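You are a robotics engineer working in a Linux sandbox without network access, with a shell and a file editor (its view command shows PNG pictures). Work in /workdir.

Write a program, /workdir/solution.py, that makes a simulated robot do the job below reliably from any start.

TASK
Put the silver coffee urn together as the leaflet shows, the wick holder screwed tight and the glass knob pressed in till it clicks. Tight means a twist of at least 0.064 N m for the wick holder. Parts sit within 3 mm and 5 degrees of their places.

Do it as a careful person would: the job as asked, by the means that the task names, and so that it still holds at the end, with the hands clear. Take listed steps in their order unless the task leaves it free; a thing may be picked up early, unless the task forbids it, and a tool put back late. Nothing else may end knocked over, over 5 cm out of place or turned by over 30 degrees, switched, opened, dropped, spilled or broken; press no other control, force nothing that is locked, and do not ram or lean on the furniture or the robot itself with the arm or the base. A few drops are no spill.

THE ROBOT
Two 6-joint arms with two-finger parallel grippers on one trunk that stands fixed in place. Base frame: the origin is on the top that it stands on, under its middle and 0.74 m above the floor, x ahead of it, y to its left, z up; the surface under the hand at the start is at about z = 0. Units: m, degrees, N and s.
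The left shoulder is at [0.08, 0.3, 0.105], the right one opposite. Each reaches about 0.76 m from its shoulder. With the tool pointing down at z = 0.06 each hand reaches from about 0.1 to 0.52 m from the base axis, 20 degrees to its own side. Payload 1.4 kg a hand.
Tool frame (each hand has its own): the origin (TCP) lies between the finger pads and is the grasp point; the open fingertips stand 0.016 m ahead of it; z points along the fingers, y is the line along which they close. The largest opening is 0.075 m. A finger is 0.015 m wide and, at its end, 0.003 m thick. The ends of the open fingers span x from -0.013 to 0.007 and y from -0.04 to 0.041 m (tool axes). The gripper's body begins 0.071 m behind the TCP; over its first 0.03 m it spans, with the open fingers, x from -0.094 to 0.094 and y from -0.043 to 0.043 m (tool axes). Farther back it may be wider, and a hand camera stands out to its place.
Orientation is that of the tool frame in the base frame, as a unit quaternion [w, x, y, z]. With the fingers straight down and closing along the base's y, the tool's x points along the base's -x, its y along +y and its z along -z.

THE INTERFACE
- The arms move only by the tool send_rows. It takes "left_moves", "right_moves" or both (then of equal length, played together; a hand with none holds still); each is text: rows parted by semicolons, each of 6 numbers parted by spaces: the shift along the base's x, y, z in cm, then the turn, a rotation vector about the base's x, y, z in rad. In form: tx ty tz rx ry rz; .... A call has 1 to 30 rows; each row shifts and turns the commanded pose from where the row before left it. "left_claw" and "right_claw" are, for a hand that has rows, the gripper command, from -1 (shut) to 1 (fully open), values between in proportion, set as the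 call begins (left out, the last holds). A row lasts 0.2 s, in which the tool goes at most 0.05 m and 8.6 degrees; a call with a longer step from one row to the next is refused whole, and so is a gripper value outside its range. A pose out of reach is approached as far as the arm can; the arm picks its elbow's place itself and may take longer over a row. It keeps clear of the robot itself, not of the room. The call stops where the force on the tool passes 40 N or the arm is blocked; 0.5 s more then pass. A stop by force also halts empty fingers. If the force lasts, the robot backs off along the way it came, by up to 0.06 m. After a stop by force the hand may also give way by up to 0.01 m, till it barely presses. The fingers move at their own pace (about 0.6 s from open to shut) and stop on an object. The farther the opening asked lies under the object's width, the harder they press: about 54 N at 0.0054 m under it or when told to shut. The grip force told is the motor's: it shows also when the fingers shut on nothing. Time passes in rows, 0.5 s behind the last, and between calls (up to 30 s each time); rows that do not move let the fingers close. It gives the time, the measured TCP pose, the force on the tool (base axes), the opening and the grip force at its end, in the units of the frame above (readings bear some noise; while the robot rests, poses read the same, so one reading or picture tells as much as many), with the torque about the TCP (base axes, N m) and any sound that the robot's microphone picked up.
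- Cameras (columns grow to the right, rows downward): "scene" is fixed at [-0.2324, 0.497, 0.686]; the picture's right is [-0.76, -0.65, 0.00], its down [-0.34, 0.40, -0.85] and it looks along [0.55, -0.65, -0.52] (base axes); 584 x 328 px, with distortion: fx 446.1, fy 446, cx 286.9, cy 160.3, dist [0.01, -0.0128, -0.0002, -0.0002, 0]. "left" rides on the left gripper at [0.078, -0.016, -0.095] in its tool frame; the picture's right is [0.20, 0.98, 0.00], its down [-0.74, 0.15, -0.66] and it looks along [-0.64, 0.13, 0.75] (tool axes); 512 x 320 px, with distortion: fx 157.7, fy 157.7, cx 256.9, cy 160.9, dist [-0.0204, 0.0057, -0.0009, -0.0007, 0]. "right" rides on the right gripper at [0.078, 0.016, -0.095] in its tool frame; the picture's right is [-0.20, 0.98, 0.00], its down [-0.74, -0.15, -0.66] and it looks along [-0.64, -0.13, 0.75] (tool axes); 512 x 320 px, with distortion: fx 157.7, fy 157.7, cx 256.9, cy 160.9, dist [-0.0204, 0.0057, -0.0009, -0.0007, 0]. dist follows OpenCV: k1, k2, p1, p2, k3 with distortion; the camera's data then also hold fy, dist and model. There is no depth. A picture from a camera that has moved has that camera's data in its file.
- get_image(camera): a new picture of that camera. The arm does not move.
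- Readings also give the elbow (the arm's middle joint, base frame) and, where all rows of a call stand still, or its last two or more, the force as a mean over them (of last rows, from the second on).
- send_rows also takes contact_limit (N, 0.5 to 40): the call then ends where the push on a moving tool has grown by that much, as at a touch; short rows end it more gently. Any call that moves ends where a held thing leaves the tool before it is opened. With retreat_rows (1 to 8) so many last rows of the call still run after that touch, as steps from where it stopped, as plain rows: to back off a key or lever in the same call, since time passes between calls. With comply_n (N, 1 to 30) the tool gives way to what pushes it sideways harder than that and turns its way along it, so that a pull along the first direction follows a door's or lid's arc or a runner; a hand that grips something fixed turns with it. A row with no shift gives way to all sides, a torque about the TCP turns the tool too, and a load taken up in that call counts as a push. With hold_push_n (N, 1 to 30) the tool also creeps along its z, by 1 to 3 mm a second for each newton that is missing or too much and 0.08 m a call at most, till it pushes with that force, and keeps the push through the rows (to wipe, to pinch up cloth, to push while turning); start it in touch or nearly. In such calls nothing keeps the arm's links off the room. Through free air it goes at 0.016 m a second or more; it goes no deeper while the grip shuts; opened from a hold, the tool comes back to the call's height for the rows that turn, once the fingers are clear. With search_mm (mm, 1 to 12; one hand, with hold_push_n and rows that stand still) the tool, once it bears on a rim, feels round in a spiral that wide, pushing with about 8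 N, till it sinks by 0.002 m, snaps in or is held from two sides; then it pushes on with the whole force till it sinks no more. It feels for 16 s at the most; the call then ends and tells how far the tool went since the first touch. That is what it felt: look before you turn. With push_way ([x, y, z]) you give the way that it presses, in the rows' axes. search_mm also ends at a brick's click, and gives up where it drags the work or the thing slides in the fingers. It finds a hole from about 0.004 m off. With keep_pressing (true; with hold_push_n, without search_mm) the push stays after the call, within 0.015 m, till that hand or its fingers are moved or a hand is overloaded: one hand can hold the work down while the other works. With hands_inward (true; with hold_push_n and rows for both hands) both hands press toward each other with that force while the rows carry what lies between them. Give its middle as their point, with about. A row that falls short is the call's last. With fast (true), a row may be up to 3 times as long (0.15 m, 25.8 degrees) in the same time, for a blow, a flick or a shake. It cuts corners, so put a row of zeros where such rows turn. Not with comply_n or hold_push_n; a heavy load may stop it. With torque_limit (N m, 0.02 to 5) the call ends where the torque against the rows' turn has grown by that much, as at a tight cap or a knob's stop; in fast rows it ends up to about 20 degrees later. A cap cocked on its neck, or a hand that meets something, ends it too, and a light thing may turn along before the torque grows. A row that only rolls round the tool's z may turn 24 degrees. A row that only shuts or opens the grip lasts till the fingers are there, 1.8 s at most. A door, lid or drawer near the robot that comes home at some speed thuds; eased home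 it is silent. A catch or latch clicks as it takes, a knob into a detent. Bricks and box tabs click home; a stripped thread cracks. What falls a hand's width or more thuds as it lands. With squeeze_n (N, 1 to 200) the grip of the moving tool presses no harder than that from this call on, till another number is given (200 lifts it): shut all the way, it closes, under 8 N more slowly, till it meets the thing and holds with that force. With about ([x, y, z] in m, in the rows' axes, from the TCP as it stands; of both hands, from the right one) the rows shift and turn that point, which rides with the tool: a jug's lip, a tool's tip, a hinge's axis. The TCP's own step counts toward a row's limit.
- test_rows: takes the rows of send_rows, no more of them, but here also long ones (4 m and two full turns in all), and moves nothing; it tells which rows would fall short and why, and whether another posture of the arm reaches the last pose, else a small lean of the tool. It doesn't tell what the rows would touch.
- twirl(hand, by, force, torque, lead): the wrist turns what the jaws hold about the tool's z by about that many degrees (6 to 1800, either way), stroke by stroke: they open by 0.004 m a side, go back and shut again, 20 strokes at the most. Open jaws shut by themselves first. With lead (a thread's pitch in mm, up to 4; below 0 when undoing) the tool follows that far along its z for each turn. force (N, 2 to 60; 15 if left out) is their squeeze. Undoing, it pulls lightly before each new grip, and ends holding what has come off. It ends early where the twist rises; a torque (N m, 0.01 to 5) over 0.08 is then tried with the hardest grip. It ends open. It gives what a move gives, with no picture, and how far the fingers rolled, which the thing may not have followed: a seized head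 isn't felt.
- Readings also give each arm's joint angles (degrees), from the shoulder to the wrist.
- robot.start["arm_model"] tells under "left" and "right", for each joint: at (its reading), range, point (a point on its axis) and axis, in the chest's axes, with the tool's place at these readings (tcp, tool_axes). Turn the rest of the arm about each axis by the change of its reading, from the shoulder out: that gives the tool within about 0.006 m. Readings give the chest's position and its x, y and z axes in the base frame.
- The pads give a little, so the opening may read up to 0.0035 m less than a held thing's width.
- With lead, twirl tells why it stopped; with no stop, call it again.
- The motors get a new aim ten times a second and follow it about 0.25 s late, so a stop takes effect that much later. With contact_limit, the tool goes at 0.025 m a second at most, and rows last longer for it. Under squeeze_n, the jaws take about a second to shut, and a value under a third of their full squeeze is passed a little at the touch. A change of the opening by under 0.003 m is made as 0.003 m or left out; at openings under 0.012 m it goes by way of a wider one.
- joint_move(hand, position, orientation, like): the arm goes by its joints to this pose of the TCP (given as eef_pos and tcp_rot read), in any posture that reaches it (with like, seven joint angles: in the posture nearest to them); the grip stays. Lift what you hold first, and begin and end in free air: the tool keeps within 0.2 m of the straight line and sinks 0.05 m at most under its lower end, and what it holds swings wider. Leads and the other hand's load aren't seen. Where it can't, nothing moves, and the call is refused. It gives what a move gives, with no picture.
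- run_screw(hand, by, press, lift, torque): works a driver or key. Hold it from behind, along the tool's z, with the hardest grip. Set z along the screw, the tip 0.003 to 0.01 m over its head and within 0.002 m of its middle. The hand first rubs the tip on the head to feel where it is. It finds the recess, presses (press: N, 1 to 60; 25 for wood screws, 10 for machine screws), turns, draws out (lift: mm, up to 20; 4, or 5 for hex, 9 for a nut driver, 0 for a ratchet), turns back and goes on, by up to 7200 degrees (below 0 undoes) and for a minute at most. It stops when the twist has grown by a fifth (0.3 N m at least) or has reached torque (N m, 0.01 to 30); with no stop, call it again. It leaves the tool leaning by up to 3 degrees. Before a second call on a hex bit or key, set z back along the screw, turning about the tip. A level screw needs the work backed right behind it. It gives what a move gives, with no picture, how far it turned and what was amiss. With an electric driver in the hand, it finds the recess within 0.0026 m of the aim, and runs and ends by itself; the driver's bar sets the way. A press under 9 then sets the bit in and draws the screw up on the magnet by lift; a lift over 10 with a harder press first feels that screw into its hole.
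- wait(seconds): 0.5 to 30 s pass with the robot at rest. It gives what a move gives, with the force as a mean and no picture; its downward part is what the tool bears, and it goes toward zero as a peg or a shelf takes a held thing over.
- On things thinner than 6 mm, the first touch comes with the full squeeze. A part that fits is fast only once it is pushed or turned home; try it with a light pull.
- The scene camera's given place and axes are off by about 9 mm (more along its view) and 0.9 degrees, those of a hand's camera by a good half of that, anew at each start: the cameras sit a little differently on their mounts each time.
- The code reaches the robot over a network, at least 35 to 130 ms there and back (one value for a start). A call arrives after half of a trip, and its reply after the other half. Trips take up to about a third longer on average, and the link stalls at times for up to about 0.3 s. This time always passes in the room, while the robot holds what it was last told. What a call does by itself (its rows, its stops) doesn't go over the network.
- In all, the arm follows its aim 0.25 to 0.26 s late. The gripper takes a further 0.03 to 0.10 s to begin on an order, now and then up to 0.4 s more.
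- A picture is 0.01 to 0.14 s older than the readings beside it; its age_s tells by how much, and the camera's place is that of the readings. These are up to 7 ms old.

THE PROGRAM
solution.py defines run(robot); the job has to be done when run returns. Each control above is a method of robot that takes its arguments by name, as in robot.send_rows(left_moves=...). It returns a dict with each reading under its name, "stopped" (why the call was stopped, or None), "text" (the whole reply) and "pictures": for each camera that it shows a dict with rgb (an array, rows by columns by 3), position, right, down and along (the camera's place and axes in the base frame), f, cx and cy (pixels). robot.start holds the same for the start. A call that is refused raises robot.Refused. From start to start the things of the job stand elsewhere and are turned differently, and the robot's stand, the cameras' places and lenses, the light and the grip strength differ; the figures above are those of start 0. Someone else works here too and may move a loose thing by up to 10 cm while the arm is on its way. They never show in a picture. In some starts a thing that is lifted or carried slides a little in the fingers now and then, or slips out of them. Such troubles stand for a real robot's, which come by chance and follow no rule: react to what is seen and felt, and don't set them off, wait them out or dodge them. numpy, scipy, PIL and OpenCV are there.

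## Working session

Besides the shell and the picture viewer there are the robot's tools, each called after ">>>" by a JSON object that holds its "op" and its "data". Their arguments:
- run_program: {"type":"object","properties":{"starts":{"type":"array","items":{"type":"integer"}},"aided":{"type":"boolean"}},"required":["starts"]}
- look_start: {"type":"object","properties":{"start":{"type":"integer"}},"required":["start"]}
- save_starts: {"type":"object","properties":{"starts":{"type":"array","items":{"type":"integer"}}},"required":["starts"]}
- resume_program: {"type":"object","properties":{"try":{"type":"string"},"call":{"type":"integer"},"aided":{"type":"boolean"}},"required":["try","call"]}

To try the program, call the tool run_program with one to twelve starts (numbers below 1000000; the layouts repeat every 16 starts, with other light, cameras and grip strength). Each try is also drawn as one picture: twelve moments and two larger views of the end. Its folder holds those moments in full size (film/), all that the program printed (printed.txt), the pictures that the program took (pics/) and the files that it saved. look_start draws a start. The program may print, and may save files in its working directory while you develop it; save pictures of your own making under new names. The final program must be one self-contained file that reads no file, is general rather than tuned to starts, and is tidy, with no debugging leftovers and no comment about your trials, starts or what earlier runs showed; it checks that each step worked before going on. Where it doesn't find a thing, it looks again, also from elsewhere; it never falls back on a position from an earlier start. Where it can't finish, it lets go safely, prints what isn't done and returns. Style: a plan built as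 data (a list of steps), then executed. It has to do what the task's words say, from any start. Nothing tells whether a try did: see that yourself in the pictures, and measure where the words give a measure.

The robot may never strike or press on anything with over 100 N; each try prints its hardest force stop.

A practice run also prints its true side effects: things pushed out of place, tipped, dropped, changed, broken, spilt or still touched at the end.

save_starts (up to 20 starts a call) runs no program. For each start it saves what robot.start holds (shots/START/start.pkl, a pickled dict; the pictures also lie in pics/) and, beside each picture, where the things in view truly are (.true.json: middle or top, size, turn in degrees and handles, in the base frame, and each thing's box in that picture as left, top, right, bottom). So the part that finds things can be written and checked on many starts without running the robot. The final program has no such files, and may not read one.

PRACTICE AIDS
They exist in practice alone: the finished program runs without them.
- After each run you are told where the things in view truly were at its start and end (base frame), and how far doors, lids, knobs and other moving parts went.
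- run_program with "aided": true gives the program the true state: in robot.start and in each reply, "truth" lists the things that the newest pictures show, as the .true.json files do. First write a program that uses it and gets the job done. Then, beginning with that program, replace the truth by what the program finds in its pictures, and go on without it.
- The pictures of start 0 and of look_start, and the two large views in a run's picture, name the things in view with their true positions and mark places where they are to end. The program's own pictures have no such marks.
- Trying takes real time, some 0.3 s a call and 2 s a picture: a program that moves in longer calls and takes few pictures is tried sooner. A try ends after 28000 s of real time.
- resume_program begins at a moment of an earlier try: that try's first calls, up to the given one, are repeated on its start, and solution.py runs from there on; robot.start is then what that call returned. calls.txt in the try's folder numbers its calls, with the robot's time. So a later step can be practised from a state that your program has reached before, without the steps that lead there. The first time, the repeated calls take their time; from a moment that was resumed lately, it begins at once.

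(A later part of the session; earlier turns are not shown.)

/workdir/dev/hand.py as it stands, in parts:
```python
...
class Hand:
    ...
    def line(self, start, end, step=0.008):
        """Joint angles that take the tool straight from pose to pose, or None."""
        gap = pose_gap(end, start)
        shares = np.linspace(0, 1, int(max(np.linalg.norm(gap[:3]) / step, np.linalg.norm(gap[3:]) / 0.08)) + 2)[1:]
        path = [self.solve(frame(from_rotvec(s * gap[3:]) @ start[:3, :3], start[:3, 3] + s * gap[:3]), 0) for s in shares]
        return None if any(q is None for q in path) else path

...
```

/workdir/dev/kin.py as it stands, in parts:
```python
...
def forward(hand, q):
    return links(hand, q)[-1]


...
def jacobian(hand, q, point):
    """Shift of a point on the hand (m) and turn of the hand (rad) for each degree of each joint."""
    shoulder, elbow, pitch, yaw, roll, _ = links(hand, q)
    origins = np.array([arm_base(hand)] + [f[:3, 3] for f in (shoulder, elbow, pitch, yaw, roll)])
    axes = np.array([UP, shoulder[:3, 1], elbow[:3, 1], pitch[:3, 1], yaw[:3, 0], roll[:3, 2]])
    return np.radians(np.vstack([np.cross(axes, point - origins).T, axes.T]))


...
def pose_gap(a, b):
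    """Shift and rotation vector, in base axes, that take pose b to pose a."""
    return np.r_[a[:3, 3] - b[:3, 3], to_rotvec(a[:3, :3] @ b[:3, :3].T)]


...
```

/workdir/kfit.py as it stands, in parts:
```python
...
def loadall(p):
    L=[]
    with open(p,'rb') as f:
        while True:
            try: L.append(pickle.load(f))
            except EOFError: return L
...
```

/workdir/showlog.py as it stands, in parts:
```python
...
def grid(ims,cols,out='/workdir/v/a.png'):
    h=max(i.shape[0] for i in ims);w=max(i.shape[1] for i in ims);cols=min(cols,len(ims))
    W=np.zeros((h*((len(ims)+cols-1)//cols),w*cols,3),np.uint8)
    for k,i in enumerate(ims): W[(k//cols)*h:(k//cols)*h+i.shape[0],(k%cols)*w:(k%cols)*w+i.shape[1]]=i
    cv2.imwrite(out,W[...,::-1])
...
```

View /workdir/start0/pics/000_scene.png

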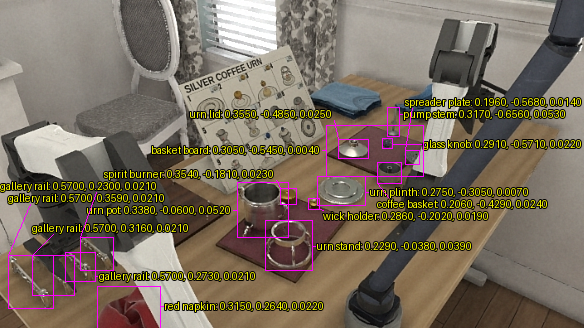

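```bash
cd /workdir && awk '$1>=303 && $1<=358' runs/015_start3/moves.txt | cut -c1-200; awk '$1>=134 && $1<=147' runs/015_start3/moves.txt | cut -c1-200
```

```text
304 left rows 1 {} tcp [211.1 316.3  88.2] lag [-3.7 -0.2 -3.6] F [-1.9, 1.9, -0.2] T [-0.05, -0.01, 0.01] w 0.0199 0.1
305 left rows 1 {} tcp [212.5 316.4  88.2] lag [-3.9 -0.3 -3.4] F [-0.3, 1.3, 0.3] T [-0.03, 0.01, -0.04] w 0.0199 0.0
306 left rows 4 {} tcp [213.5 316.4  72.2] lag [-3.  -0.3 -1.3] F [-0.6, 1.2, 0.8] T [-0.01, 0.02, -0.02] w 0.0199 0.1
307 left rows 1 {} tcp [214.  316.5  68.6] lag [-2.3 -0.4 -2. ] F [-0.2, -0.3, 1.0] T [-0.04, 0.03, 0.03] w 0.0199 0.1
308 left rows 1 {} tcp [213.2 316.3  67.4] lag [-2.6 -0.7 -2.8] F [1.5, 1.3, 1.5] T [-0.04, 0.05, -0.01] w 0.0199 0.1
309 left rows 1 {'squeeze_n': 200, 'left_claw': -1.0} tcp [213.7 317.5  67.3] lag [-2.1  0.4 -2.9] F [1.7, 0.8, -1.2] T [-0.06, 0.0, -0.01] w 0.0062 59.4
310 left rows 6 {} tcp [208.5 317.  105.2] lag [-5.1 -0.1 -7.2] F [-0.1, -0.3, -3.4] T [-0.03, -0.09, -0.01] w 0.0061 59.5
312 left rows 6 {} tcp [229.3 210.2 132.8] lag [-2.8  1.3 -6. ] F [-2.9, 2.0, -4.3] T [0.03, -0.02, -0.02] w 0.0061 58.7
313 left rows 12 {} tcp [220.4  80.7 115.8] lag [-3.8  2.3 -6.4] F [-2.8, 4.5, -4.4] T [-0.05, -0.01, 0.03] w 0.0061 59.3
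314 left rows 1 {} tcp [220.4  80.7 115.8] lag [-3.8  2.3 -6.4] F [-0.6, 1.4, -1.9] T [0.02, 0.0, 0.05] w 0.0061 58.8
316 left rows 6 {} tcp [220.5  77.3  69.8] lag [-4.3  0.2 -5.4] F [1.9, -1.4, 0.9] T [0.04, 0.05, -0.02] w 0.0061 58.9
318 left rows 1 {} tcp [220.9  76.9  72.5] lag [-6.5  0.6 -6.8] F [-2.0, 2.3, -3.6] T [-0.06, -0.03, 0.06] w 0.0061 58.8
319 left rows 3 {} tcp [222.1  77.1  71.9] lag [-5.2  1.  -4.2] F [-2.6, 1.4, -1.3] T [0.03, 0.05, 0.04] w 0.0061 59.1
320 left rows 4 {} tcp [221.6  77.5  69.3] lag [-5.5  1.5 -3.7] F [1.0, -1.4, 0.2] T [0.05, 0.06, 0.03] w 0.0061 58.5
321 left rows 4 {} tcp [222.2  78.6  67.6] lag [-4.9  2.6 -2.4] F [-0.5, -0.4, 1.9] T [-0.08, -0.04, 0.02] w 0.0061 59.6
322 left rows 4 {} tcp [222.   78.4  67.4] lag [-5.2  2.5  0.4] F [0.0, -0.7, 4.4] T [-0.06, -0.09, 0.01] w 0.0061 59.1
323 left rows 3 {} tcp [222.3  78.8  67.2] lag [-5.   3.   3.2] F [0.6, -1.7, 5.8] T [-0.07, 0.03, 0.02] w 0.0061 58.9
324 left rows 4 {} tcp [222.1  78.8  66.8] lag [-5.5  2.8  6. ] F [-0.6, 0.0, 7.8] T [-0.07, -0.03, -0.01] w 0.0061 59.0
325 left rows 1 {} tcp [221.5  79.4  67. ] lag [-1.1  0.2  0.3] F [0.6, 0.1, -1.0] T [-0.06, -0.02, 0.07] w 0.0061 58.3
326 left rows 1 {'left_claw': -0.6133333333333333} tcp [220.5  78.7  66.7] lag [-2.4 -0.6  0. ] F [1.4, -1.6, 2.1] T [0.01, 0.04, -0.02] w 0.0142 0.1
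327 left rows 5 {} tcp [217.7  80.5  94.3] lag [-3.4  1.4 -7.7] F [0.3, 1.4, -0.9] T [-0.03, -0.02, -0.04] w 0.0142 0.0
328 left rows 7 {'left_claw': -0.6213333333333333} tcp [243.7 107.4 115.3] lag [-4.5  0.7 -7.3] F [-3.7, 2.0, -2.4] T [0.02, -0.07, 0.06] w 0.0142 0.0
330 left rows 16 {'left_claw': -0.6213333333333333} tcp [230.5  95.9 116.3] lag [-5.7 -0.  -6.2] F [0.0, -1.2, 0.4] T [0.0, 0.03, -0.07] w 0.0142 0.0
332 left rows 11 {'left_claw': -0.5413333333333333} tcp [338.1 311.3 133. ] lag [-4.3 -0.7 -3.9] F [-3.7, -0.3, -3.1] T [0.0, -0.06, 0.0] w 0.0172 0.2
334 left rows 16 {'left_claw': -0.5413333333333333} tcp [336.3 330.5 131. ] lag [-4.7  2.  -5.9] F [-1.0, 1.0, -1.6] T [0.03, 0.01, 0.05] w 0.0172 0.1
336 left rows 9 {} tcp [350.4 280.6 130.2] lag [-3.9  0.8 -5.6] F [2.0, 1.0, 1.4] T [0.04, 0.05, -0.1] w 0.0172 0.1
337 left rows 2 {} tcp [350.7 280.7 112.5] lag [-3.6  0.9 -3.2] F [1.4, 0.3, 1.7] T [0.02, 0.07, -0.01] w 0.0172 0.0
339 left rows 1 {} tcp [352.3 280.5 110.7] lag [-4.8  1.5 -3.5] F [-0.3, 0.4, 0.9] T [-0.01, 0.06, 0.01] w 0.0172 0.1
340 left rows 1 {} tcp [354.4 279.8 110. ] lag [-4.5  1.5 -3.9] F [-0.9, 1.1, 0.2] T [-0.04, 0.05, -0.05] w 0.0172 0.2
341 left rows 4 {} tcp [355.7 279.   93.8] lag [-3.5  0.7 -2. ] F [0.5, 0.5, 1.2] T [0.03, 0.04, -0.03] w 0.0172 0.0
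342 left rows 1 {} tcp [354.4 279.1  90.5] lag [-4.1  1.3 -2.8] F [2.7, -0.1, 3.1] T [0.01, 0.06, 0.03] w 0.0172 0.1
343 left rows 1 {'squeeze_n': 200, 'left_claw': -1.0} tcp [354.5 279.3  90.5] lag [-4.   1.1 -2.8] F [0.2, -0.1, 1.3] T [-0.03, -0.08, -0.02] w 0.0038 59.5
344 left rows 6 {} tcp [344.9 278.9 120.3] lag [ -9.   -0.1 -15.3] F [-0.1, -0.6, -5.3] T [-0.13, -0.05, -0.03] w 0.0038 59.0
346 left rows 3 {} tcp [301.5 232.7 150. ] lag [ -6.6   0.1 -12.3] F [2.6, -0.2, -4.0] T [-0.17, -0.08, 0.02] w 0.0038 59.6
347 left rows 13 {} tcp [214.8 101.4 157.9] lag [ 2.7 13.5 -8.9] F [1.6, 4.4, -0.8] T [0.03, -0.02, 0.13] w 0.004 59.2
348 left rows 3 {} tcp [213.  103.7 156.5] lag [  1.1  15.8 -10.5] F [0.3, 3.6, -3.8] T [0.09, -0.18, 0.14] w 0.0038 58.8
350 left rows 3 {} tcp [213.5 104.8 154. ] lag [ 3.4 18.4 -5.6] F [0.5, 5.5, 0.5] T [0.2, -0.12, 0.09] w 0.0038 58.4
352 left rows 4 {} tcp [213.3 104.7 154. ] lag [ 3.2 18.3 -2.6] F [2.2, 3.6, 3.5] T [0.2, -0.12, 0.12] w 0.0038 59.9
353 left rows 4 {} tcp [213.1 105.1 153.6] lag [ 2.9 18.7  0.1] F [2.1, 1.7, 9.0] T [0.34, -0.1, 0.17] w 0.0038 58.9
354 left rows 4 {} tcp [213.  105.1 153.5] lag [ 2.9 18.9  3. ] F [1.4, 2.6, 7.6] T [0.29, -0.09, 0.13] w 0.0038 59.5
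355 left rows 4 {} tcp [212.6 105.5 153.1] lag [ 2.4 19.3  5.7] F [0.4, 3.8, 9.4] T [0.32, -0.07, 0.12] w 0.0038 59.8
356 left rows 3 {} tcp [211.8 107.3 153.1] lag [-0.9  1.8 -0. ] F [2.4, 0.4, 4.3] T [0.04, 0.01, 0.0] w 0.0038 59.2
357 left rows 1 {'left_claw': -0.6746666666666667} tcp [210.8 108.2 151.7] lag [-2.1  2.5 -1.4] F [1.0, 0.8, 3.1] T [-0.07, 0.01, 0.06] w 0.0121 0.7
358 left rows 4 {} tcp [204.7 117.9 167.5] lag [ -7.    9.4 -10.1] F [-1.4, 2.1, -4.4] T [-0.02, 0.0, 0.02] w 0.0122 1.3
135 left rows 1 {} tcp [250.4  93.6  58.5] lag [ 0.6 -1.3 -1. ] F [1.4, -1.7, 0.0] T [0.04, -0.01, 0.03] w 0.0247 29.1
136 left rows 1 {} tcp [250.   93.4  58.4] lag [-0.1 -1.7 -1.7] F [2.2, -4.0, 0.6] T [0.11, -0.02, 0.07] w 0.0247 28.8
137 left rows 1 {} tcp [249.8  93.7  58.7] lag [-0.6 -1.6 -2.2] F [0.4, -0.5, 0.2] T [0.0, -0.02, 0.02] w 0.0247 28.9
138 left rows 1 {} tcp [250.2  93.1  59.1] lag [-0.9 -2.3 -0.9] F [1.4, -1.9, 0.2] T [0.01, 0.02, 0.01] w 0.0247 29.0
139 left rows 1 {} tcp [250.1  94.   57.2] lag [-1.2 -1.7 -1.7] F [1.6, -1.3, 0.3] T [0.05, 0.01, -0.01] w 0.0247 28.5
140 left rows 1 {} tcp [250.   94.   57.2] lag [-1.7 -1.5 -1.9] F [-0.2, -0.5, 0.9] T [-0.04, 0.03, -0.02] w 0.0247 29.2
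141 left rows 1 {} tcp [250.   94.6  57.2] lag [-2.1 -0.8 -2.2] F [-2.2, 1.8, -1.3] T [-0.02, 0.01, 0.05] w 0.0247 29.1
142 left rows 1 {} tcp [251.4  93.4  58.2] lag [-1.6 -1.5 -1.6] F [-4.4, 5.4, -2.3] T [-0.08, 0.01, -0.07] w 0.0247 28.6
143 left rows 1 {} tcp [252.   93.7  58. ] lag [-0.1 -1.2 -1.4] F [-2.3, 2.3, -0.8] T [-0.05, -0.03, -0.03] w 0.0247 28.8
144 left rows 4 {} tcp [252.2  94.   57.1] lag [-0.  -0.9  0.8] F [0.8, -0.8, 1.8] T [0.01, -0.04, -0.04] w 0.0247 28.3
145 left rows 4 {} tcp [252.3  93.9  56.8] lag [ 0.1 -0.9  3.5] F [0.5, -1.0, 3.6] T [0.05, 0.06, -0.03] w 0.0247 29.0
146 left rows 3 {} tcp [252.2  94.   56.6] lag [ 0.  -0.9  6.4] F [1.8, -2.4, 6.3] T [0.08, 0.03, 0.02] w 0.0247 29.1
147 left rows 1 {} tcp [252.1  94.   57. ] lag [-0.1  0.   0.4] F [-2.7, 0.9, 0.5] T [0.01, 0.03, 0.0] w 0.0247 28.9
```

```bash
cd /workdir && cat kfit.py; for r in runs/0{09,10,11,12,13,14,15}_start3; do ls -la $r/calls.pkl 2>/dev/null; done; head -c 1500 runs/015_start3/calls.txt; sed -n 1,60p runs/009_start3/moves.txt | cut -c1-170 | head -50
```

```text
import sys,pickle; sys.path.insert(0,'dev')
from kin import *
np.set_printoptions(precision=3,suppress=True,linewidth=200)
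def loadall(p):
    L=[]
    with open(p,'rb') as f:
        while True:
            try: L.append(pickle.load(f))
            except EOFError: return L
if __name__=='__main__':
  for run in sys.argv[1:]:
    L=[l for l in loadall(run+'/calls.pkl') if not l['stopped']]
    for h in SIDE:
        S=[l for l in L if l['hand']==h]
        if len(S)<10: continue
        D=np.array([l['motors']-l['aim'] for l in S]); T=np.array([np.degrees(jacobian(h,l['motors'],forward(h,l['motors'])[:3,3])).T@l['wrench'] for l in S])
        for j in range(6):
            k,c=np.polyfit(D[:,j],T[:,j],1); print(run,h,j+1,'K Nm/deg %.3f c %.3f'%(k,c),'res %.3f'%np.std(T[:,j]-k*D[:,j]-c),'sd lag %.2f'%D[:,j].std())
-rw-r--r-- 1 agent agent 16897 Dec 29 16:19 runs/013_start3/calls.pkl
-rw-r--r-- 1 agent agent 46966 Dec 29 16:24 runs/014_start3/calls.pkl
-rw-r--r-- 1 agent agent 116821 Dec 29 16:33 runs/015_start3/calls.pkl
1 1.4 s send_rows
2 1.5 s get_image
3 2.4 s send_rows
4 2.5 s get_image
5 4.2 s send_rows
6 4.3 s get_image
7 5.7 s send_rows
8 5.8 s get_image
9 7.2 s send_rows
10 7.3 s get_image
11 8.9 s send_rows
12 9.0 s get_image
13 10.7 s send_rows
14 10.8 s get_image
15 12.4 s send_rows
16 12.5 s get_image
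17 14.3 s send_rows
18 14.4 s get_image
19 16.2 s send_rows
20 16.3 s get_image
21 18.0 s send_rows
22 18.1 s get_image
23 20.3 s send_rows
24 20.4 s get_image
25 22.0 s send_rows
26 22.1 s get_image
27 23.7 s send_rows
28 23.8 s get_image
29 25.6 s send_rows
30 25.8 s get_image
31 27.4 s send_rows
32 27.5 s get_image
33 29.1 s send_rows
34 29.2 s get_image
35 31.2 s send_rows
36 31.3 s get_image
37 33.5 s send_rows
38 33.6 s get_image
39 35.9 s send_rows
40 37.1 s send_rows
41 37.2 s get_image
42 38.0 s send_rows
43 38.1 s get_image
44 39.7 s send_rows
45 39.8 s get_image
46 41.2 s send_rows
47 41.3 s get_image
48 42.7 s send_rows
49 42.8 s get_image
50 44.4 s send_rows
51 44.5 s get_image
52 46.0 s send_rows
53 46.1 s get_image
54 47.8 s send_rows
55 47.9 s get_image
56 49.7 s send_rows
57 49.8 s get_image
58 51.6 s send_rows
59 51.8 s get_image
60 53.4 s send_rows
61 53.5 s get_image
62 55.7 s send_rows
63 55.9 s get_image
64 57.5 s send_rows
65 57.6 s get_image
66 59.2 s send_rows
67 59.3 s get_image
68 61.3 s send_rows
69 61.4 s get_image
70 63.2 s send_rows
71 63.3 s get_image
72 65.0 s send_rows
73 65.1 s get_image
74 67.1 s send_rows
75 67.2 s get_image
76 69.4 s send_rows
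71 left rows 4 {'left_claw': 1.0} tcp [340.7 297.4 159. ] lag [ 0.8 -0.  -0.9] F [-0.2, 0.6, -1.0] T [-0.01, -0.03, 0.03] w 0.075 0.0
3 left rows 1 {'left_claw': 1.0} tcp [358.7 298.9 154.1] lag [-1.1 -0.4 -1. ] F [-7.3, -0.9, -4.8] T [0.05, -0.04, 0.05] w 0.075 0.1
5 left rows 5 {'left_claw': 1.0} tcp [331.6 398.1 161. ] lag [-1.  -0.6  1. ] F [6.2, 1.4, 1.9] T [0.06, 0.0, 0.08] w 0.075 0.0
7 left rows 4 {'left_claw': 1.0} tcp [243.9 382.  165.1] lag [ 2.3 -2.   0.2] F [3.3, 1.3, 2.2] T [0.02, -0.01, -0.08] w 0.075 0.1
9 left rows 4 {'left_claw': 1.0} tcp [241.4 299.6 165.8] lag [ 1.3 -0.7  0.9] F [2.0, 1.1, -2.3] T [-0.02, -0.05, -0.13] w 0.075 0.1
11 left rows 5 {'left_claw': 1.0} tcp [224.5 224.8 166.1] lag [1.2 0.7 1.2] F [3.1, -0.5, 3.1] T [0.07, 0.03, 0.06] w 0.075 0.0
13 left rows 4 {'left_claw': 1.0} tcp [181.  156.8 162.9] lag [-1.3  2.1 -2.1] F [2.2, -1.0, 1.3] T [0.06, 0.01, 0.06] w 0.075 0.2
15 left rows 5 {'left_claw': 1.0} tcp [226.   64.  159.6] lag [-0.7  1.2 -0.5] F [-2.0, 4.3, -3.0] T [-0.03, 0.04, -0.02] w 0.075 0.1
17 left rows 6 {'left_claw': 1.0} tcp [323.7 157.2 158.3] lag [-0.8 -1.6 -1.8] F [-5.6, 3.0, -3.3] T [0.0, -0.05, 0.08] w 0.075 0.1
19 left rows 6 {'left_claw': 1.0} tcp [325.  159.4 199.6] lag [-0.1 -0.3 -0.3] F [2.2, -0.2, 3.4] T [-0.04, 0.08, -0.08] w 0.075 0.1
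21 left rows 5 {'left_claw': 1.0} tcp [265.4  56.1 217.9] lag [-0.7  0.9 -2.2] F [0.2, 3.2, -2.3] T [-0.02, 0.0, -0.1] w 0.075 0.1
23 left rows 8 {'left_claw': 1.0} tcp [208.9  87.4 259.2] lag [-0.6  0.3 -0.7] F [0.6, -1.5, 2.4] T [0.0, 0.12, 0.02] w 0.075 0.0
25 left rows 5 {'left_claw': 1.0} tcp [267.5 180.3 279.8] lag [-0.1  0.6 -0.1] F [-0.3, -0.7, -1.0] T [-0.07, -0.03, 0.09] w 0.075 0.0
27 left rows 5 {'left_claw': 1.0} tcp [290.2 279.  250.7] lag [ 1.1 -0.6  0.7] F [-3.1, -2.0, -3.5] T [0.02, -0.09, 0.07] w 0.075 0.0
29 left rows 6 {'left_claw': 1.0} tcp [311.3 366.  219. ] lag [ 0.2 -0.9 -1. ] F [1.6, -0.7, 2.1] T [0.09, 0.01, 0.04] w 0.075 0.0
31 left rows 5 {'left_claw': 1.0} tcp [377.1 329.7 198.8] lag [-1.6  1.  -1. ] F [0.4, 1.8, 2.5] T [0.05, 0.07, -0.07] w 0.075 0.0
33 left rows 5 {'left_claw': 1.0} tcp [367.3 246.3 277.6] lag [ 1.8 -0.4 -2.3] F [0.2, 1.5, -1.0] T [-0.02, -0.09, -0.05] w 0.075 0.1
35 left rows 7 {'left_claw': 1.0} tcp [339.1 106.6 199.5] lag [ 0.4  1.  -0.5] F [1.7, 0.2, 3.8] T [-0.04, 0.14, 0.01] w 0.075 0.2
37 left rows 8 {'left_claw': 1.0} tcp [302.9 210.7 179.5] lag [-1.3  0.  -0.6] F [1.7, -1.9, 0.8] T [0.05, -0.03, 0.08] w 0.075 0.0
39 left rows 8 {} tcp [248.  366.4 169.3] lag [-0.2 -1.4 -0.8] F [-0.4, -1.7, -1.4] T [0.0, -0.05, 0.03] w 0.075 0.0
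40 right rows 3 {'right_claw': 1.0} tcp [ 339.7 -297.2  159.1] lag [-0.2  0.1 -0.8] F [3.1, -0.9, 2.3] T [0.02, 0.03, -0.02] w 0.075 0.2
42 right rows 1 {'right_claw': 1.0} tcp [ 357.7 -297.8  154.4] lag [-2.2  1.4 -0.7] F [-4.4, 0.2, -1.8] T [0.04, 0.04, -0.04] w 0.075 0.2
44 right rows 5 {'right_claw': 1.0} tcp [ 333.2 -397.6  159.8] lag [ 0.6  1.1 -0.1] F [2.8, -1.8, 1.0] T [-0.02, -0.01, -0.03] w 0.075 0.1
46 right rows 4 {'right_claw': 1.0} tcp [ 243.6 -383.9  164.9] lag [ 2.   0.1 -0. ] F [3.7, 0.2, 2.7] T [-0.02, -0.03, 0.09] w 0.075 0.0
48 right rows 4 {'right_claw': 1.0} tcp [ 242.1 -300.8  165.4] lag [ 2.  -0.5  0.5] F [2.1, -2.4, 0.2] T [0.04, -0.06, 0.09] w 0.075 0.1
50 right rows 5 {'right_claw': 1.0} tcp [ 223.9 -224.2  165. ] lag [ 0.6 -0.   0.1] F [1.8, -1.0, 0.7] T [0.04, 0.02, 0.04] w 0.075 0.1
52 right rows 4 {'right_claw': 1.0} tcp [ 181.3 -156.   164.3] lag [-1.  -1.2 -0.8] F [-0.8, -3.1, -1.9] T [-0.03, 0.0, 0.01] w 0.075 0.0
54 right rows 5 {'right_claw': 1.0} tcp [226.9 -65.4 159.5] lag [ 0.2 -2.5 -0.6] F [-4.0, -5.0, -4.1] T [0.04, -0.07, 0.01] w 0.075 0.0
56 right rows 6 {'right_claw': 1.0} tcp [ 323.5 -157.   161. ] lag [-1.2  1.7  1. ] F [-1.2, 0.5, -0.4] T [-0.02, 0.0, -0.06] w 0.075 0.0
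58 right rows 6 {'right_claw': 1.0} tcp [ 324.6 -158.6  199. ] lag [-0.5  1.  -0.9] F [4.1, 1.0, 4.3] T [0.03, 0.04, 0.05] w 0.075 0.0
60 right rows 5 {'right_claw': 1.0} tcp [264.2 -56.7 217.4] lag [-1.9 -1.4 -2.6] F [1.6, 0.8, 2.2] T [-0.04, 0.08, 0.07] w 0.075 0.1
62 right rows 8 {'right_claw': 1.0} tcp [209.7 -85.3 259.1] lag [ 0.2  1.9 -0.8] F [0.0, 0.4, 0.5] T [0.06, 0.04, -0.04] w 0.075 0.1
64 right rows 5 {'right_claw': 1.0} tcp [ 266.8 -177.4  282. ] lag [-0.9  2.2  2. ] F [0.3, 2.0, 2.0] T [-0.05, 0.02, -0.09] w 0.075 0.1
66 right rows 5 {'right_claw': 1.0} tcp [ 290.  -277.2  251.6] lag [0.9 2.4 1.5] F [2.7, 1.2, 3.7] T [-0.01, 0.07, -0.07] w 0.075 0.1
68 right rows 6 {'right_claw': 1.0} tcp [ 310.8 -366.6  219.7] lag [-0.3  0.2 -0.3] F [3.3, -0.7, 2.6] T [-0.02, 0.11, -0.07] w 0.075 0.2
70 right rows 5 {'right_claw': 1.0} tcp [ 378.6 -331.3  199.6] lag [-0.1 -2.6 -0.2] F [3.6, -3.7, 3.7] T [-0.04, 0.09, -0.01] w 0.075 0.1
72 right rows 5 {'right_claw': 1.0} tcp [ 366.7 -247.3  276.8] lag [ 1.3 -0.6 -3.1] F [2.0, -1.5, 0.3] T [-0.01, -0.1, 0.05] w 0.075 0.1
74 right rows 7 {'right_claw': 1.0} tcp [ 337.7 -106.6  202.6] lag [-1.1 -1.1  2.6] F [2.9, 2.9, 3.6] T [-0.09, 0.08, -0.02] w 0.075 0.0
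76 right rows 8 {'right_claw': 1.0} tcp [ 303.6 -211.1  179.3] lag [-0.6 -0.4 -0.7] F [-3.6, 0.2, -3.9] T [-0.04, -0.12, 0.0] w 0.075 0.2
78 right rows 8 {} tcp [ 247.4 -367.8  170.5] lag [-0.8  0.1  0.5] F [-4.8, 3.3, -3.9] T [-0.02, -0.05, -0.04] w 0.075 0.1
79 right rows 1 {} tcp [ 246.3 -367.3  171.6] lag [-1.8  0.5  1.5] F [1.9, -0.8, 1.7] T [0.08, 0.07, 0.06] w 0.075 0.2
80 left rows 7 {'left_claw': 0.5680000000000001} tcp [210.8 232.5  84.1] lag [1.  0.6 1.4] F [2.8, -0.7, 2.0] T [0.04, 0.06, -0.05] w 0.059 0.1
82 left rows 16 {'left_claw': 0.5680000000000001} tcp [215.1 244.6  82.3] lag [ 0.3  0.7 -0.4] F [0.5, 0.0, -1.7] T [0.03, -0.02, 0.04] w 0.059 0.0
84 left rows 8 {} tcp [217.8 235.1  77.5] lag [ 0.3 -0.9 -0.4] F [-0.7, 0.9, 0.1] T [-0.05, -0.01, -0.06] w 0.059 0.1
85 left rows 3 {} tcp [218.5 234.   59.7] lag [ 1. -2.  2.] F [2.9, -0.1, 2.1] T [0.0, 0.08, -0.05] w 0.059 0.1
87 left rows 1 {} tcp [217.5 234.7  54.1] lag [ 0.7 -1.8  1.1] F [1.5, -1.6, 2.2] T [-0.03, 0.07, 0.04] w 0.059 0.0
88 left rows 4 {} tcp [216.  235.5  35.9] lag [-0.8 -0.9  0.9] F [-1.9, 0.3, -0.5] T [-0.07, 0.02, -0.05] w 0.059 0.0
89 left rows 1 {} tcp [216.6 235.9  33.9] lag [-1.6 -0.6  0.9] F [-2.3, 2.2, -0.8] T [-0.02, 0.04, -0.07] w 0.059 0.1
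90 left rows 1 {} tcp [218.2 235.5  33.3] lag [-0.9 -0.8  1. ] F [0.5, 0.2, 0.0] T [-0.04, 0.04, 0.01] w 0.059 0.1
91 left rows 1 {'squeeze_n': 30, 'left_claw': -1.0} tcp [218.7 235.9  33.2] lag [-0.5 -0.5  0.9] F [-1.5, -0.9, 1.1] T [0.02, 0.04, -0.03] w 0.0422 29.3
```

```bash
cd /workdir && awk '$1>=114 && $1<=134' runs/015_start3/moves.txt | cut -c1-150;  awk '$1>=147 && $1<=190' runs/015_start3/moves.txt | cut -c1-150; awk '$1>=284 && $1<=303' runs/015_start3/moves.txt | cut -c1-150
```

```text
115 left rows 6 {'left_claw': 0.06666666666666665} tcp [306.9 221.4  68.1] lag [ 0.7 -1.8 -1.8] F [-2.7, 1.0, -1.7] T [-0.03, -0.02, -0.05] w 0.0402 0
117 left rows 16 {'left_claw': 0.06666666666666665} tcp [302.5 210.4  68.8] lag [ 0.  -1.7 -1.2] F [4.9, -0.9, 1.3] T [-0.02, 0.08, -0.09] w 0.0402 0.
119 left rows 9 {} tcp [308.9 216.8  71.1] lag [ 0.1 -0.2 -1. ] F [-3.7, 0.6, -1.0] T [0.0, -0.04, 0.05] w 0.0402 0.1
120 left rows 3 {} tcp [309.7 216.5  54.2] lag [ 1.1 -0.1  2.2] F [-3.5, 1.5, -1.8] T [0.03, 0.0, 0.04] w 0.0402 0.2
122 left rows 1 {} tcp [309.3 216.2  48.5] lag [ 1.2 -0.   1.6] F [1.0, -0.4, 2.5] T [0.04, 0.03, 0.02] w 0.0402 0.1
123 left rows 1 {} tcp [309.  216.2  46.8] lag [ 1.  -0.5  0.9] F [-0.8, -0.2, 0.9] T [0.03, 0.03, -0.01] w 0.0402 0.0
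124 left rows 4 {} tcp [309.1 215.5  28.6] lag [ 1.1 -1.2  0.8] F [0.2, -0.6, 1.8] T [0.09, 0.03, 0.01] w 0.0402 0.0
125 left rows 1 {} tcp [308.7 215.9  27.5] lag [ 0.6 -1.7  0.8] F [-1.8, 0.2, 0.1] T [0.02, 0.03, -0.08] w 0.0402 0.1
126 left rows 1 {} tcp [308.9 216.7  27.3] lag [ 0.4 -1.5  0.9] F [0.1, 0.3, -0.2] T [-0.03, 0.01, 0.0] w 0.0402 0.0
127 left rows 1 {'squeeze_n': 30, 'left_claw': -1.0} tcp [308.8 216.8  26.3] lag [ 0.3 -1.5 -0. ] F [4.6, -1.8, 1.7] T [0.05, 0.07, 0.02] w 0.0247 29.
128 left rows 6 {} tcp [308.4 217.   67.9] lag [-0.5 -0.3 -3.5] F [-1.8, 1.4, -3.5] T [-0.03, -0.04, -0.01] w 0.0247 29.1
130 left rows 6 {} tcp [250.   95.6  66.9] lag [-0.8  0.  -0.4] F [-6.0, 5.7, -1.9] T [-0.08, 0.0, 0.0] w 0.0247 28.4
131 left rows 1 {} tcp [250.3  95.5  66.6] lag [-0.5 -0.1 -0.6] F [-0.5, 0.6, 0.1] T [0.03, 0.04, 0.07] w 0.0247 28.4
133 left rows 1 {} tcp [252.1  92.5  61.1] lag [ 0.8 -2.   0.6] F [-2.1, 3.7, -1.3] T [0.05, 0.11, -0.03] w 0.0247 28.2
147 left rows 1 {} tcp [252.1  94.   57. ] lag [-0.1  0.   0.4] F [-2.7, 0.9, 0.5] T [0.01, 0.03, 0.0] w 0.0247 28.9
148 left rows 4 {} tcp [252.   94.1  56.3] lag [ 0.5 -2.1  7.2] F [0.2, 1.1, 7.2] T [-0.04, 0.01, -0.03] w 0.0247 29.0
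149 left rows 4 {} tcp [251.5  93.5  56.5] lag [-0.1 -3.2  7.7] F [-1.9, 3.1, 5.6] T [-0.05, 0.03, 0.1] w 0.0247 28.8
150 left rows 4 {} tcp [250.9  94.6  56.3] lag [ 0.  -2.3  7.7] F [-2.3, -0.8, 7.1] T [0.08, -0.06, 0.08] w 0.0247 28.4
151 left rows 4 {} tcp [251.1  95.5  56.4] lag [ 1.1 -1.9  8. ] F [-0.8, -1.0, 5.6] T [0.03, -0.06, 0.07] w 0.0247 29.3
152 left rows 4 {} tcp [251.3  96.3  56.4] lag [ 1.7 -1.5  8.3] F [-1.8, 1.4, 5.1] T [0.04, -0.02, 0.05] w 0.0247 28.3
154 left rows 1 {} tcp [251.3  96.4  56.8] lag [0.1 0.2 0.3] F [0.4, 0.2, 0.7] T [-0.01, 0.0, -0.01] w 0.0247 28.3
155 left rows 1 {'left_claw': -0.040000000000000036} tcp [251.1  95.5  56.6] lag [-0.2 -0.6  0.2] F [0.0, 0.1, -0.2] T [-0.02, -0.01, 0.0] w 0.0358 0.
156 left rows 21 {} tcp [248.5  90.7  54.2] lag [-1.3 -0.9 -2.5] F [1.3, -1.7, 0.6] T [-0.05, 0.04, -0.08] w 0.0358 0.1
157 left rows 1 {} tcp [249.1  91.9  54.7] lag [-1.9 -0.8 -3.7] F [-1.2, -0.1, -1.5] T [-0.04, -0.02, -0.02] w 0.0358 0.1
158 left rows 1 {} tcp [249.5  92.3  55.5] lag [-2.3 -0.5 -4.2] F [-0.4, -0.3, -1.1] T [-0.04, -0.02, 0.0] w 0.0358 0.1
159 left rows 1 {} tcp [249.8  92.   56.6] lag [-2.6 -0.7 -3.9] F [-1.9, 1.3, -1.7] T [0.0, -0.02, -0.02] w 0.0358 0.0
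160 left rows 1 {'squeeze_n': 200, 'left_claw': -1.0} tcp [250.7  91.7  57.1] lag [-1.8 -1.  -3.3] F [0.1, -1.3, 0.5] T [-0.06, -0.02, 0.01] w 0.0244 
161 left rows 4 {} tcp [250.4  92.6  54.9] lag [  4.7 -20.7  28. ] F [0.1, 0.3, 17.1] T [0.02, 0.05, -0.05] w 0.0244 59.1
162 left rows 4 {} tcp [250.3  93.2  55.2] lag [  2.1 -16.   27.3] F [-0.5, 1.9, 16.4] T [0.14, 0.05, 0.06] w 0.0244 58.7
163 left rows 4 {} tcp [250.1  93.5  55. ] lag [  1.2 -11.9  26.6] F [-1.1, 2.1, 16.7] T [0.15, 0.06, 0.05] w 0.0244 59.0
164 left rows 4 {} tcp [249.5  94.4  55.2] lag [ 1.6 -8.1 26.4] F [-1.0, 0.4, 16.8] T [0.18, 0.02, 0.04] w 0.0244 59.0
165 left rows 4 {} tcp [249.1  94.4  55.5] lag [ 3.5 -6.6 26.6] F [0.6, -0.9, 18.6] T [0.09, 0.03, 0.06] w 0.0244 59.3
166 left rows 4 {} tcp [248.8  94.7  55.2] lag [ 6.7 -6.5 26.7] F [1.8, -1.5, 18.1] T [0.12, -0.03, 0.03] w 0.0244 59.1
167 left rows 4 {} tcp [249.2  95.6  54.8] lag [11.1 -7.3 26.9] F [0.7, -2.1, 18.6] T [0.16, -0.02, 0.04] w 0.0244 59.5
168 left rows 4 {} tcp [250.   96.1  54.9] lag [ 16.2 -10.1  27.8] F [1.2, -1.7, 18.4] T [0.23, 0.01, 0.05] w 0.0244 59.4
170 left rows 4 {} tcp [250.8  96.4  56.6] lag [1.  0.6 1.7] F [-0.2, 0.3, 1.6] T [0.07, -0.08, 0.01] w 0.0244 58.9
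171 left rows 1 {'left_claw': -0.040000000000000036} tcp [250.2  96.1  54.3] lag [ 0.3  0.1 -0.5] F [-0.3, 0.1, 0.8] T [0.07, -0.02, 0.01] w 0.0364 0.
172 left rows 21 {} tcp [248.3  90.2  53. ] lag [-1.6 -1.4 -2.9] F [3.2, -3.9, 1.1] T [-0.06, 0.09, -0.05] w 0.0364 0.0
173 left rows 1 {} tcp [248.6  92.4  54.2] lag [-2.7 -0.8 -3.6] F [-2.4, 0.8, -1.0] T [0.01, -0.05, -0.03] w 0.0364 0.1
174 left rows 1 {} tcp [248.8  92.4  54.9] lag [-3.6 -0.6 -4.1] F [-0.9, 0.5, -0.7] T [-0.04, -0.01, 0.0] w 0.0364 0.0
175 left rows 1 {} tcp [251.7  91.4  57. ] lag [-1.7 -1.2 -2.6] F [4.1, -3.6, 1.2] T [-0.01, 0.1, -0.08] w 0.0364 0.0
176 left rows 1 {} tcp [251.9  92.   56.8] lag [-0.6 -1.1 -2. ] F [1.3, -0.8, 0.0] T [0.03, 0.02, 0.01] w 0.0364 0.0
177 left rows 1 {} tcp [250.5  92.9  55.7] lag [-0.7 -0.4 -2.3] F [1.7, -1.0, 0.5] T [0.02, 0.04, 0.02] w 0.0364 0.1
178 left rows 1 {'squeeze_n': 200, 'left_claw': -1.0} tcp [250.1  93.4  55.6] lag [-1.1  0.1 -2.4] F [-0.5, 0.5, -0.4] T [-0.02, -0.03, 0.04] w 0.0241
179 left rows 4 {} tcp [250.3  94.3  53.6] lag [  5.1 -19.7  27.7] F [0.0, 0.3, 18.4] T [-0.08, -0.03, 0.01] w 0.0241 58.9
180 left rows 4 {} tcp [250.9  94.6  53.7] lag [  2.5 -15.6  26.9] F [1.0, -0.2, 18.9] T [-0.1, 0.11, -0.09] w 0.0241 59.0
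181 left rows 4 {} tcp [251.   94.7  53.7] lag [  1.9 -11.7  26.4] F [-0.2, 2.1, 15.6] T [0.04, -0.01, 0.04] w 0.0241 59.3
182 left rows 4 {} tcp [251.   94.5  53.6] lag [ 2.8 -9.  26. ] F [0.6, 0.6, 16.5] T [0.01, 0.11, 0.08] w 0.0241 59.2
183 left rows 4 {} tcp [250.8  94.6  53.4] lag [ 5.  -7.5 26. ] F [1.2, -1.5, 18.6] T [0.07, -0.02, 0.06] w 0.0241 58.8
184 left rows 4 {} tcp [250.5  94.5  53. ] lag [ 8.1 -7.7 25.8] F [1.1, -1.5, 17.8] T [0.03, 0.06, 0.06] w 0.0241 58.6
185 left rows 4 {} tcp [250.5  94.4  52.6] lag [12.1 -9.4 26. ] F [-1.0, -0.7, 17.1] T [-0.02, -0.03, 0.09] w 0.0241 58.7
186 left rows 4 {} tcp [250.8  94.7  52.6] lag [ 16.7 -12.5  26.8] F [-1.4, 0.8, 18.5] T [0.08, -0.18, 0.1] w 0.0241 59.3
188 left rows 4 {} tcp [251.6  94.1  54.5] lag [ 1.  -0.1  1.8] F [0.3, -0.5, 0.8] T [0.04, -0.07, 0.04] w 0.0241 58.7
189 left rows 1 {'left_claw': -0.040000000000000036} tcp [251.7  93.8  54. ] lag [ 1.1 -0.4  1.4] F [0.4, -0.1, 1.5] T [0.08, -0.03, 0.01] w 0.0361 0.
190 left rows 21 {} tcp [248.4  90.1  52.9] lag [-1.5 -1.5 -2.3] F [-2.2, -1.0, -1.0] T [0.05, 0.05, -0.06] w 0.0361 0.1
284 left rows 4 {} tcp [250.2  96.   46.9] lag [ 9.7 -6.6 22.8] F [2.0, -0.9, 17.5] T [0.04, 0.19, 0.34] w 0.0239 58.7
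285 left rows 4 {} tcp [250.7  96.   46.9] lag [14.3 -8.4 23.3] F [2.2, -3.4, 17.7] T [0.3, 0.31, 0.4] w 0.0239 58.7
286 left rows 4 {} tcp [250.8  96.   46.6] lag [ 18.6 -11.8  23.8] F [0.3, 0.8, 16.4] T [-0.03, 0.03, 0.3] w 0.0239 59.6
288 left rows 4 {} tcp [252.2  96.2  48.3] lag [1.6 0.4 1.8] F [-1.3, -0.2, 3.5] T [0.08, 0.08, 0.01] w 0.0239 59.0
289 left rows 1 {} tcp [252.   96.2  48.6] lag [-0.2  0.   0.3] F [1.5, -1.4, 3.6] T [0.07, 0.13, 0.02] w 0.0239 59.2
290 left rows 1 {'left_claw': -0.06666666666666676} tcp [250.2  97.4  45.2] lag [-2.1  1.2 -3.1] F [0.4, -0.7, 1.0] T [0.0, -0.01, -0.02] w 0.0349 0.0
291 left rows 4 {} tcp [247.3  98.9  63.6] lag [-3.3  1.1 -6.8] F [1.5, -0.1, -1.6] T [-0.06, -0.04, -0.06] w 0.0349 0.0
292 left rows 5 {'left_claw': -0.06933333333333325} tcp [246.9 104.3  83.5] lag [-2.7  0.6 -6.5] F [0.0, -0.5, -1.7] T [0.02, -0.05, -0.02] w 0.0349 0
294 left rows 16 {'left_claw': -0.06933333333333325} tcp [237.1  95.5  85.2] lag [-3.9 -0.2 -4.7] F [1.2, -1.9, 1.2] T [0.02, 0.07, -0.07] w 0.0349 0.
296 left rows 13 {'left_claw': -0.48} tcp [190.6 333.7 116.9] lag [-1.5 -1.2 -4.1] F [2.4, -0.4, 2.4] T [0.05, -0.01, -0.04] w 0.0199 0.1
298 left rows 14 {'left_claw': -0.48} tcp [234.3 316.  153.1] lag [-4.4  0.6 -7. ] F [-0.7, 0.3, -0.9] T [-0.04, 0.04, 0.06] w 0.0199 0.0
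299 left rows 4 {'left_claw': -0.48} tcp [186.8 348.6 118.2] lag [-0.4 -1.5 -2.6] F [1.1, -1.1, 1.7] T [-0.05, -0.04, 0.01] w 0.0199 0.0
301 left rows 11 {} tcp [207.7 315.7 110. ] lag [-4.6 -0.2 -4.2] F [0.6, 1.1, 1.3] T [-0.08, 0.08, -0.09] w 0.0199 0.1
302 left rows 3 {} tcp [209.7 315.8  91.3] lag [-2.5 -0.1 -2.8] F [-0.1, -0.5, 1.2] T [-0.02, 0.01, 0.01] w 0.0199 0.2
```

```bash
cd /workdir && cat > t20.py <<'E'
import sys; sys.path.insert(0,'dev')
from kfit import *
import matplotlib; matplotlib.use('Agg'); import matplotlib.pyplot as plt
K=np.array([1.4,1.4,1.4,.175,.175,.175])
L=[l for l in loadall(sys.argv[1]+'/calls.pkl') if l['hand']=='left']
X=[];O=[];Q=[]
for l in L:
    q=l['motors'];J=jacobian('left',q,forward('left',q)[:3,3]); tau=np.degrees(J).T@l['wrench']
    cmd=q-tau/K
    X.append(l['call']);O.append(pose_gap(forward('left',cmd),forward('left',l['aim']))*np.repeat([1000,57.3],3)); Q.append(cmd-l['aim'])
O=np.array(O);Q=np.array(Q)
f,a=plt.subplots(6,2,figsize=(14,10))
for i in range(6):
    a[i,0].plot(X,O[:,i],'.-');a[i,0].grid();a[i,0].set_ylabel('x y z rx ry rz'.split()[i]);a[i,1].plot(X,Q[:,i],'.-');a[i,1].grid()
plt.tight_layout();plt.savefig('v/a.png',dpi=80)
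E
python3 t20.py runs/015_start3
```

```text
Traceback (most recent call last):
  File "/workdir/t20.py", line 3, in <module>
    import matplotlib; matplotlib.use('Agg'); import matplotlib.pyplot as plt
    ^^^^^^^^^^^^^^^^^
ModuleNotFoundError: No module named 'matplotlib'
```

View /workdir/v/a.png

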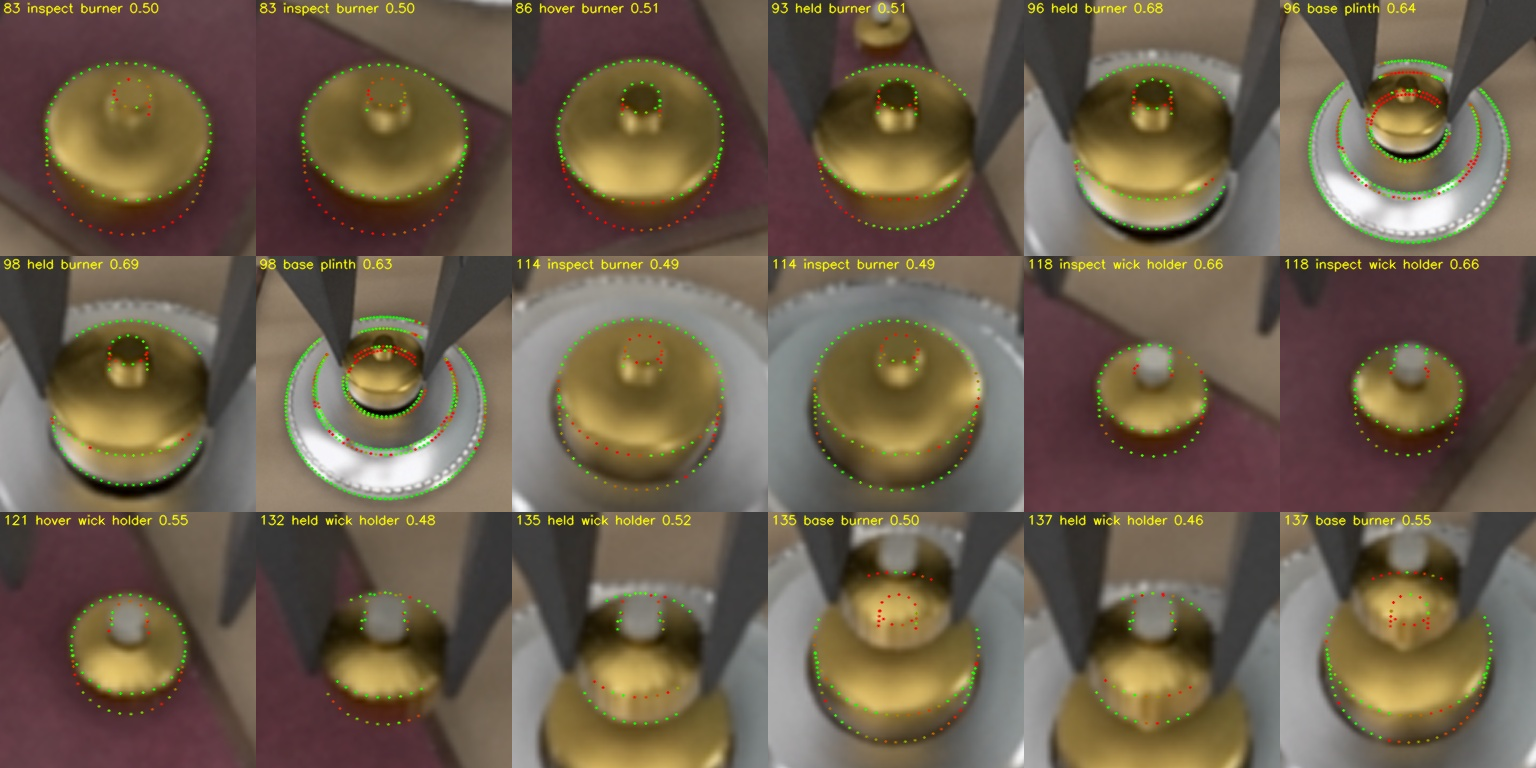

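```bash
cd /workdir && cat > plot.py <<'E'
import cv2, numpy as np
COL=[(200,0,0),(0,0,220),(0,150,0),(0,140,255),(160,0,160),(120,120,0)]
def panel(series,title='',w=700,h=160,lines=True,ylim=None):
    im=np.full((h,w,3),255,np.uint8)
    X=np.concatenate([np.asarray(s[0],float) for s in series]);Y=np.concatenate([np.asarray(s[1],float) for s in series])
    x0,x1=X.min(),X.max();y0,y1=ylim or (Y.min(),Y.max()); x1+=1e-9;y1+=1e-9
    P=lambda x,y:(int(45+(x-x0)/(x1-x0)*(w-55)),int(h-15-(y-y0)/(y1-y0)*(h-30)))
    def ticks(a,b):
        s=10**np.floor(np.log10((b-a)/2)); s*=[1,2,5,10][int(np.searchsorted([7,14,35],(b-a)/s))]; return np.arange(np.ceil(a/s),np.floor(b/s)+1)*s
    for y in ticks(y0,y1): cv2.line(im,P(x0,y),P(x1,y),(150,)*3 if abs(y)<1e-9 else (225,)*3); cv2.putText(im,'%g'%round(y,4),(1,P(x0,y)[1]+3),0,.35,(0,0,0))
    for x in ticks(x0,x1): cv2.line(im,P(x,y0),P(x,y1),(225,)*3); cv2.putText(im,'%g'%round(x,4),(P(x,y0)[0]-8,h-3),0,.35,(0,0,0))
    for k,(x,y) in enumerate(series):
        p=[P(a,b) for a,b in zip(x,y)]
        for q in p: cv2.circle(im,q,2,COL[k%6],-1)
        if lines and len(p): cv2.polylines(im,[np.int32(p)],False,COL[k%6],1,cv2.LINE_AA)
    cv2.putText(im,title,(50,12),0,.45,(0,0,0)); return im
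def save(panels,cols=2,path='v/a.png'):
    panels=list(panels)+[np.full_like(panels[0],255)]*(-len(panels)%cols)
    cv2.imwrite(path,np.vstack([np.hstack(panels[i:i+cols]) for i in range(0,len(panels),cols)]))
E
cat > t20.py <<'E'
import sys; sys.path.insert(0,'dev')
from kfit import *
from plot import *
K=np.array([1.4,1.4,1.4,.175,.175,.175])
L=[l for l in loadall(sys.argv[1]+'/calls.pkl') if l['hand']=='left']
X=[];O=[];Q=[]
for l in L:
    q=l['motors'];J=jacobian('left',q,forward('left',q)[:3,3]); tau=np.degrees(J).T@l['wrench']
    cmd=q-tau/K
    X.append(l['call']);O.append(pose_gap(forward('left',cmd),forward('left',l['aim']))*np.repeat([1000,57.3],3)); Q.append(cmd-l['aim'])
O=np.array(O);Q=np.array(Q)
save([p for i in range(6) for p in (panel([(X,O[:,i])],'x y z rx ry rz'.split()[i],h=130),panel([(X,Q[:,i])],'J%d'%(i+1),h=130))])
E
python3 t20.py runs/015_start3
```

```text
(no output)
```

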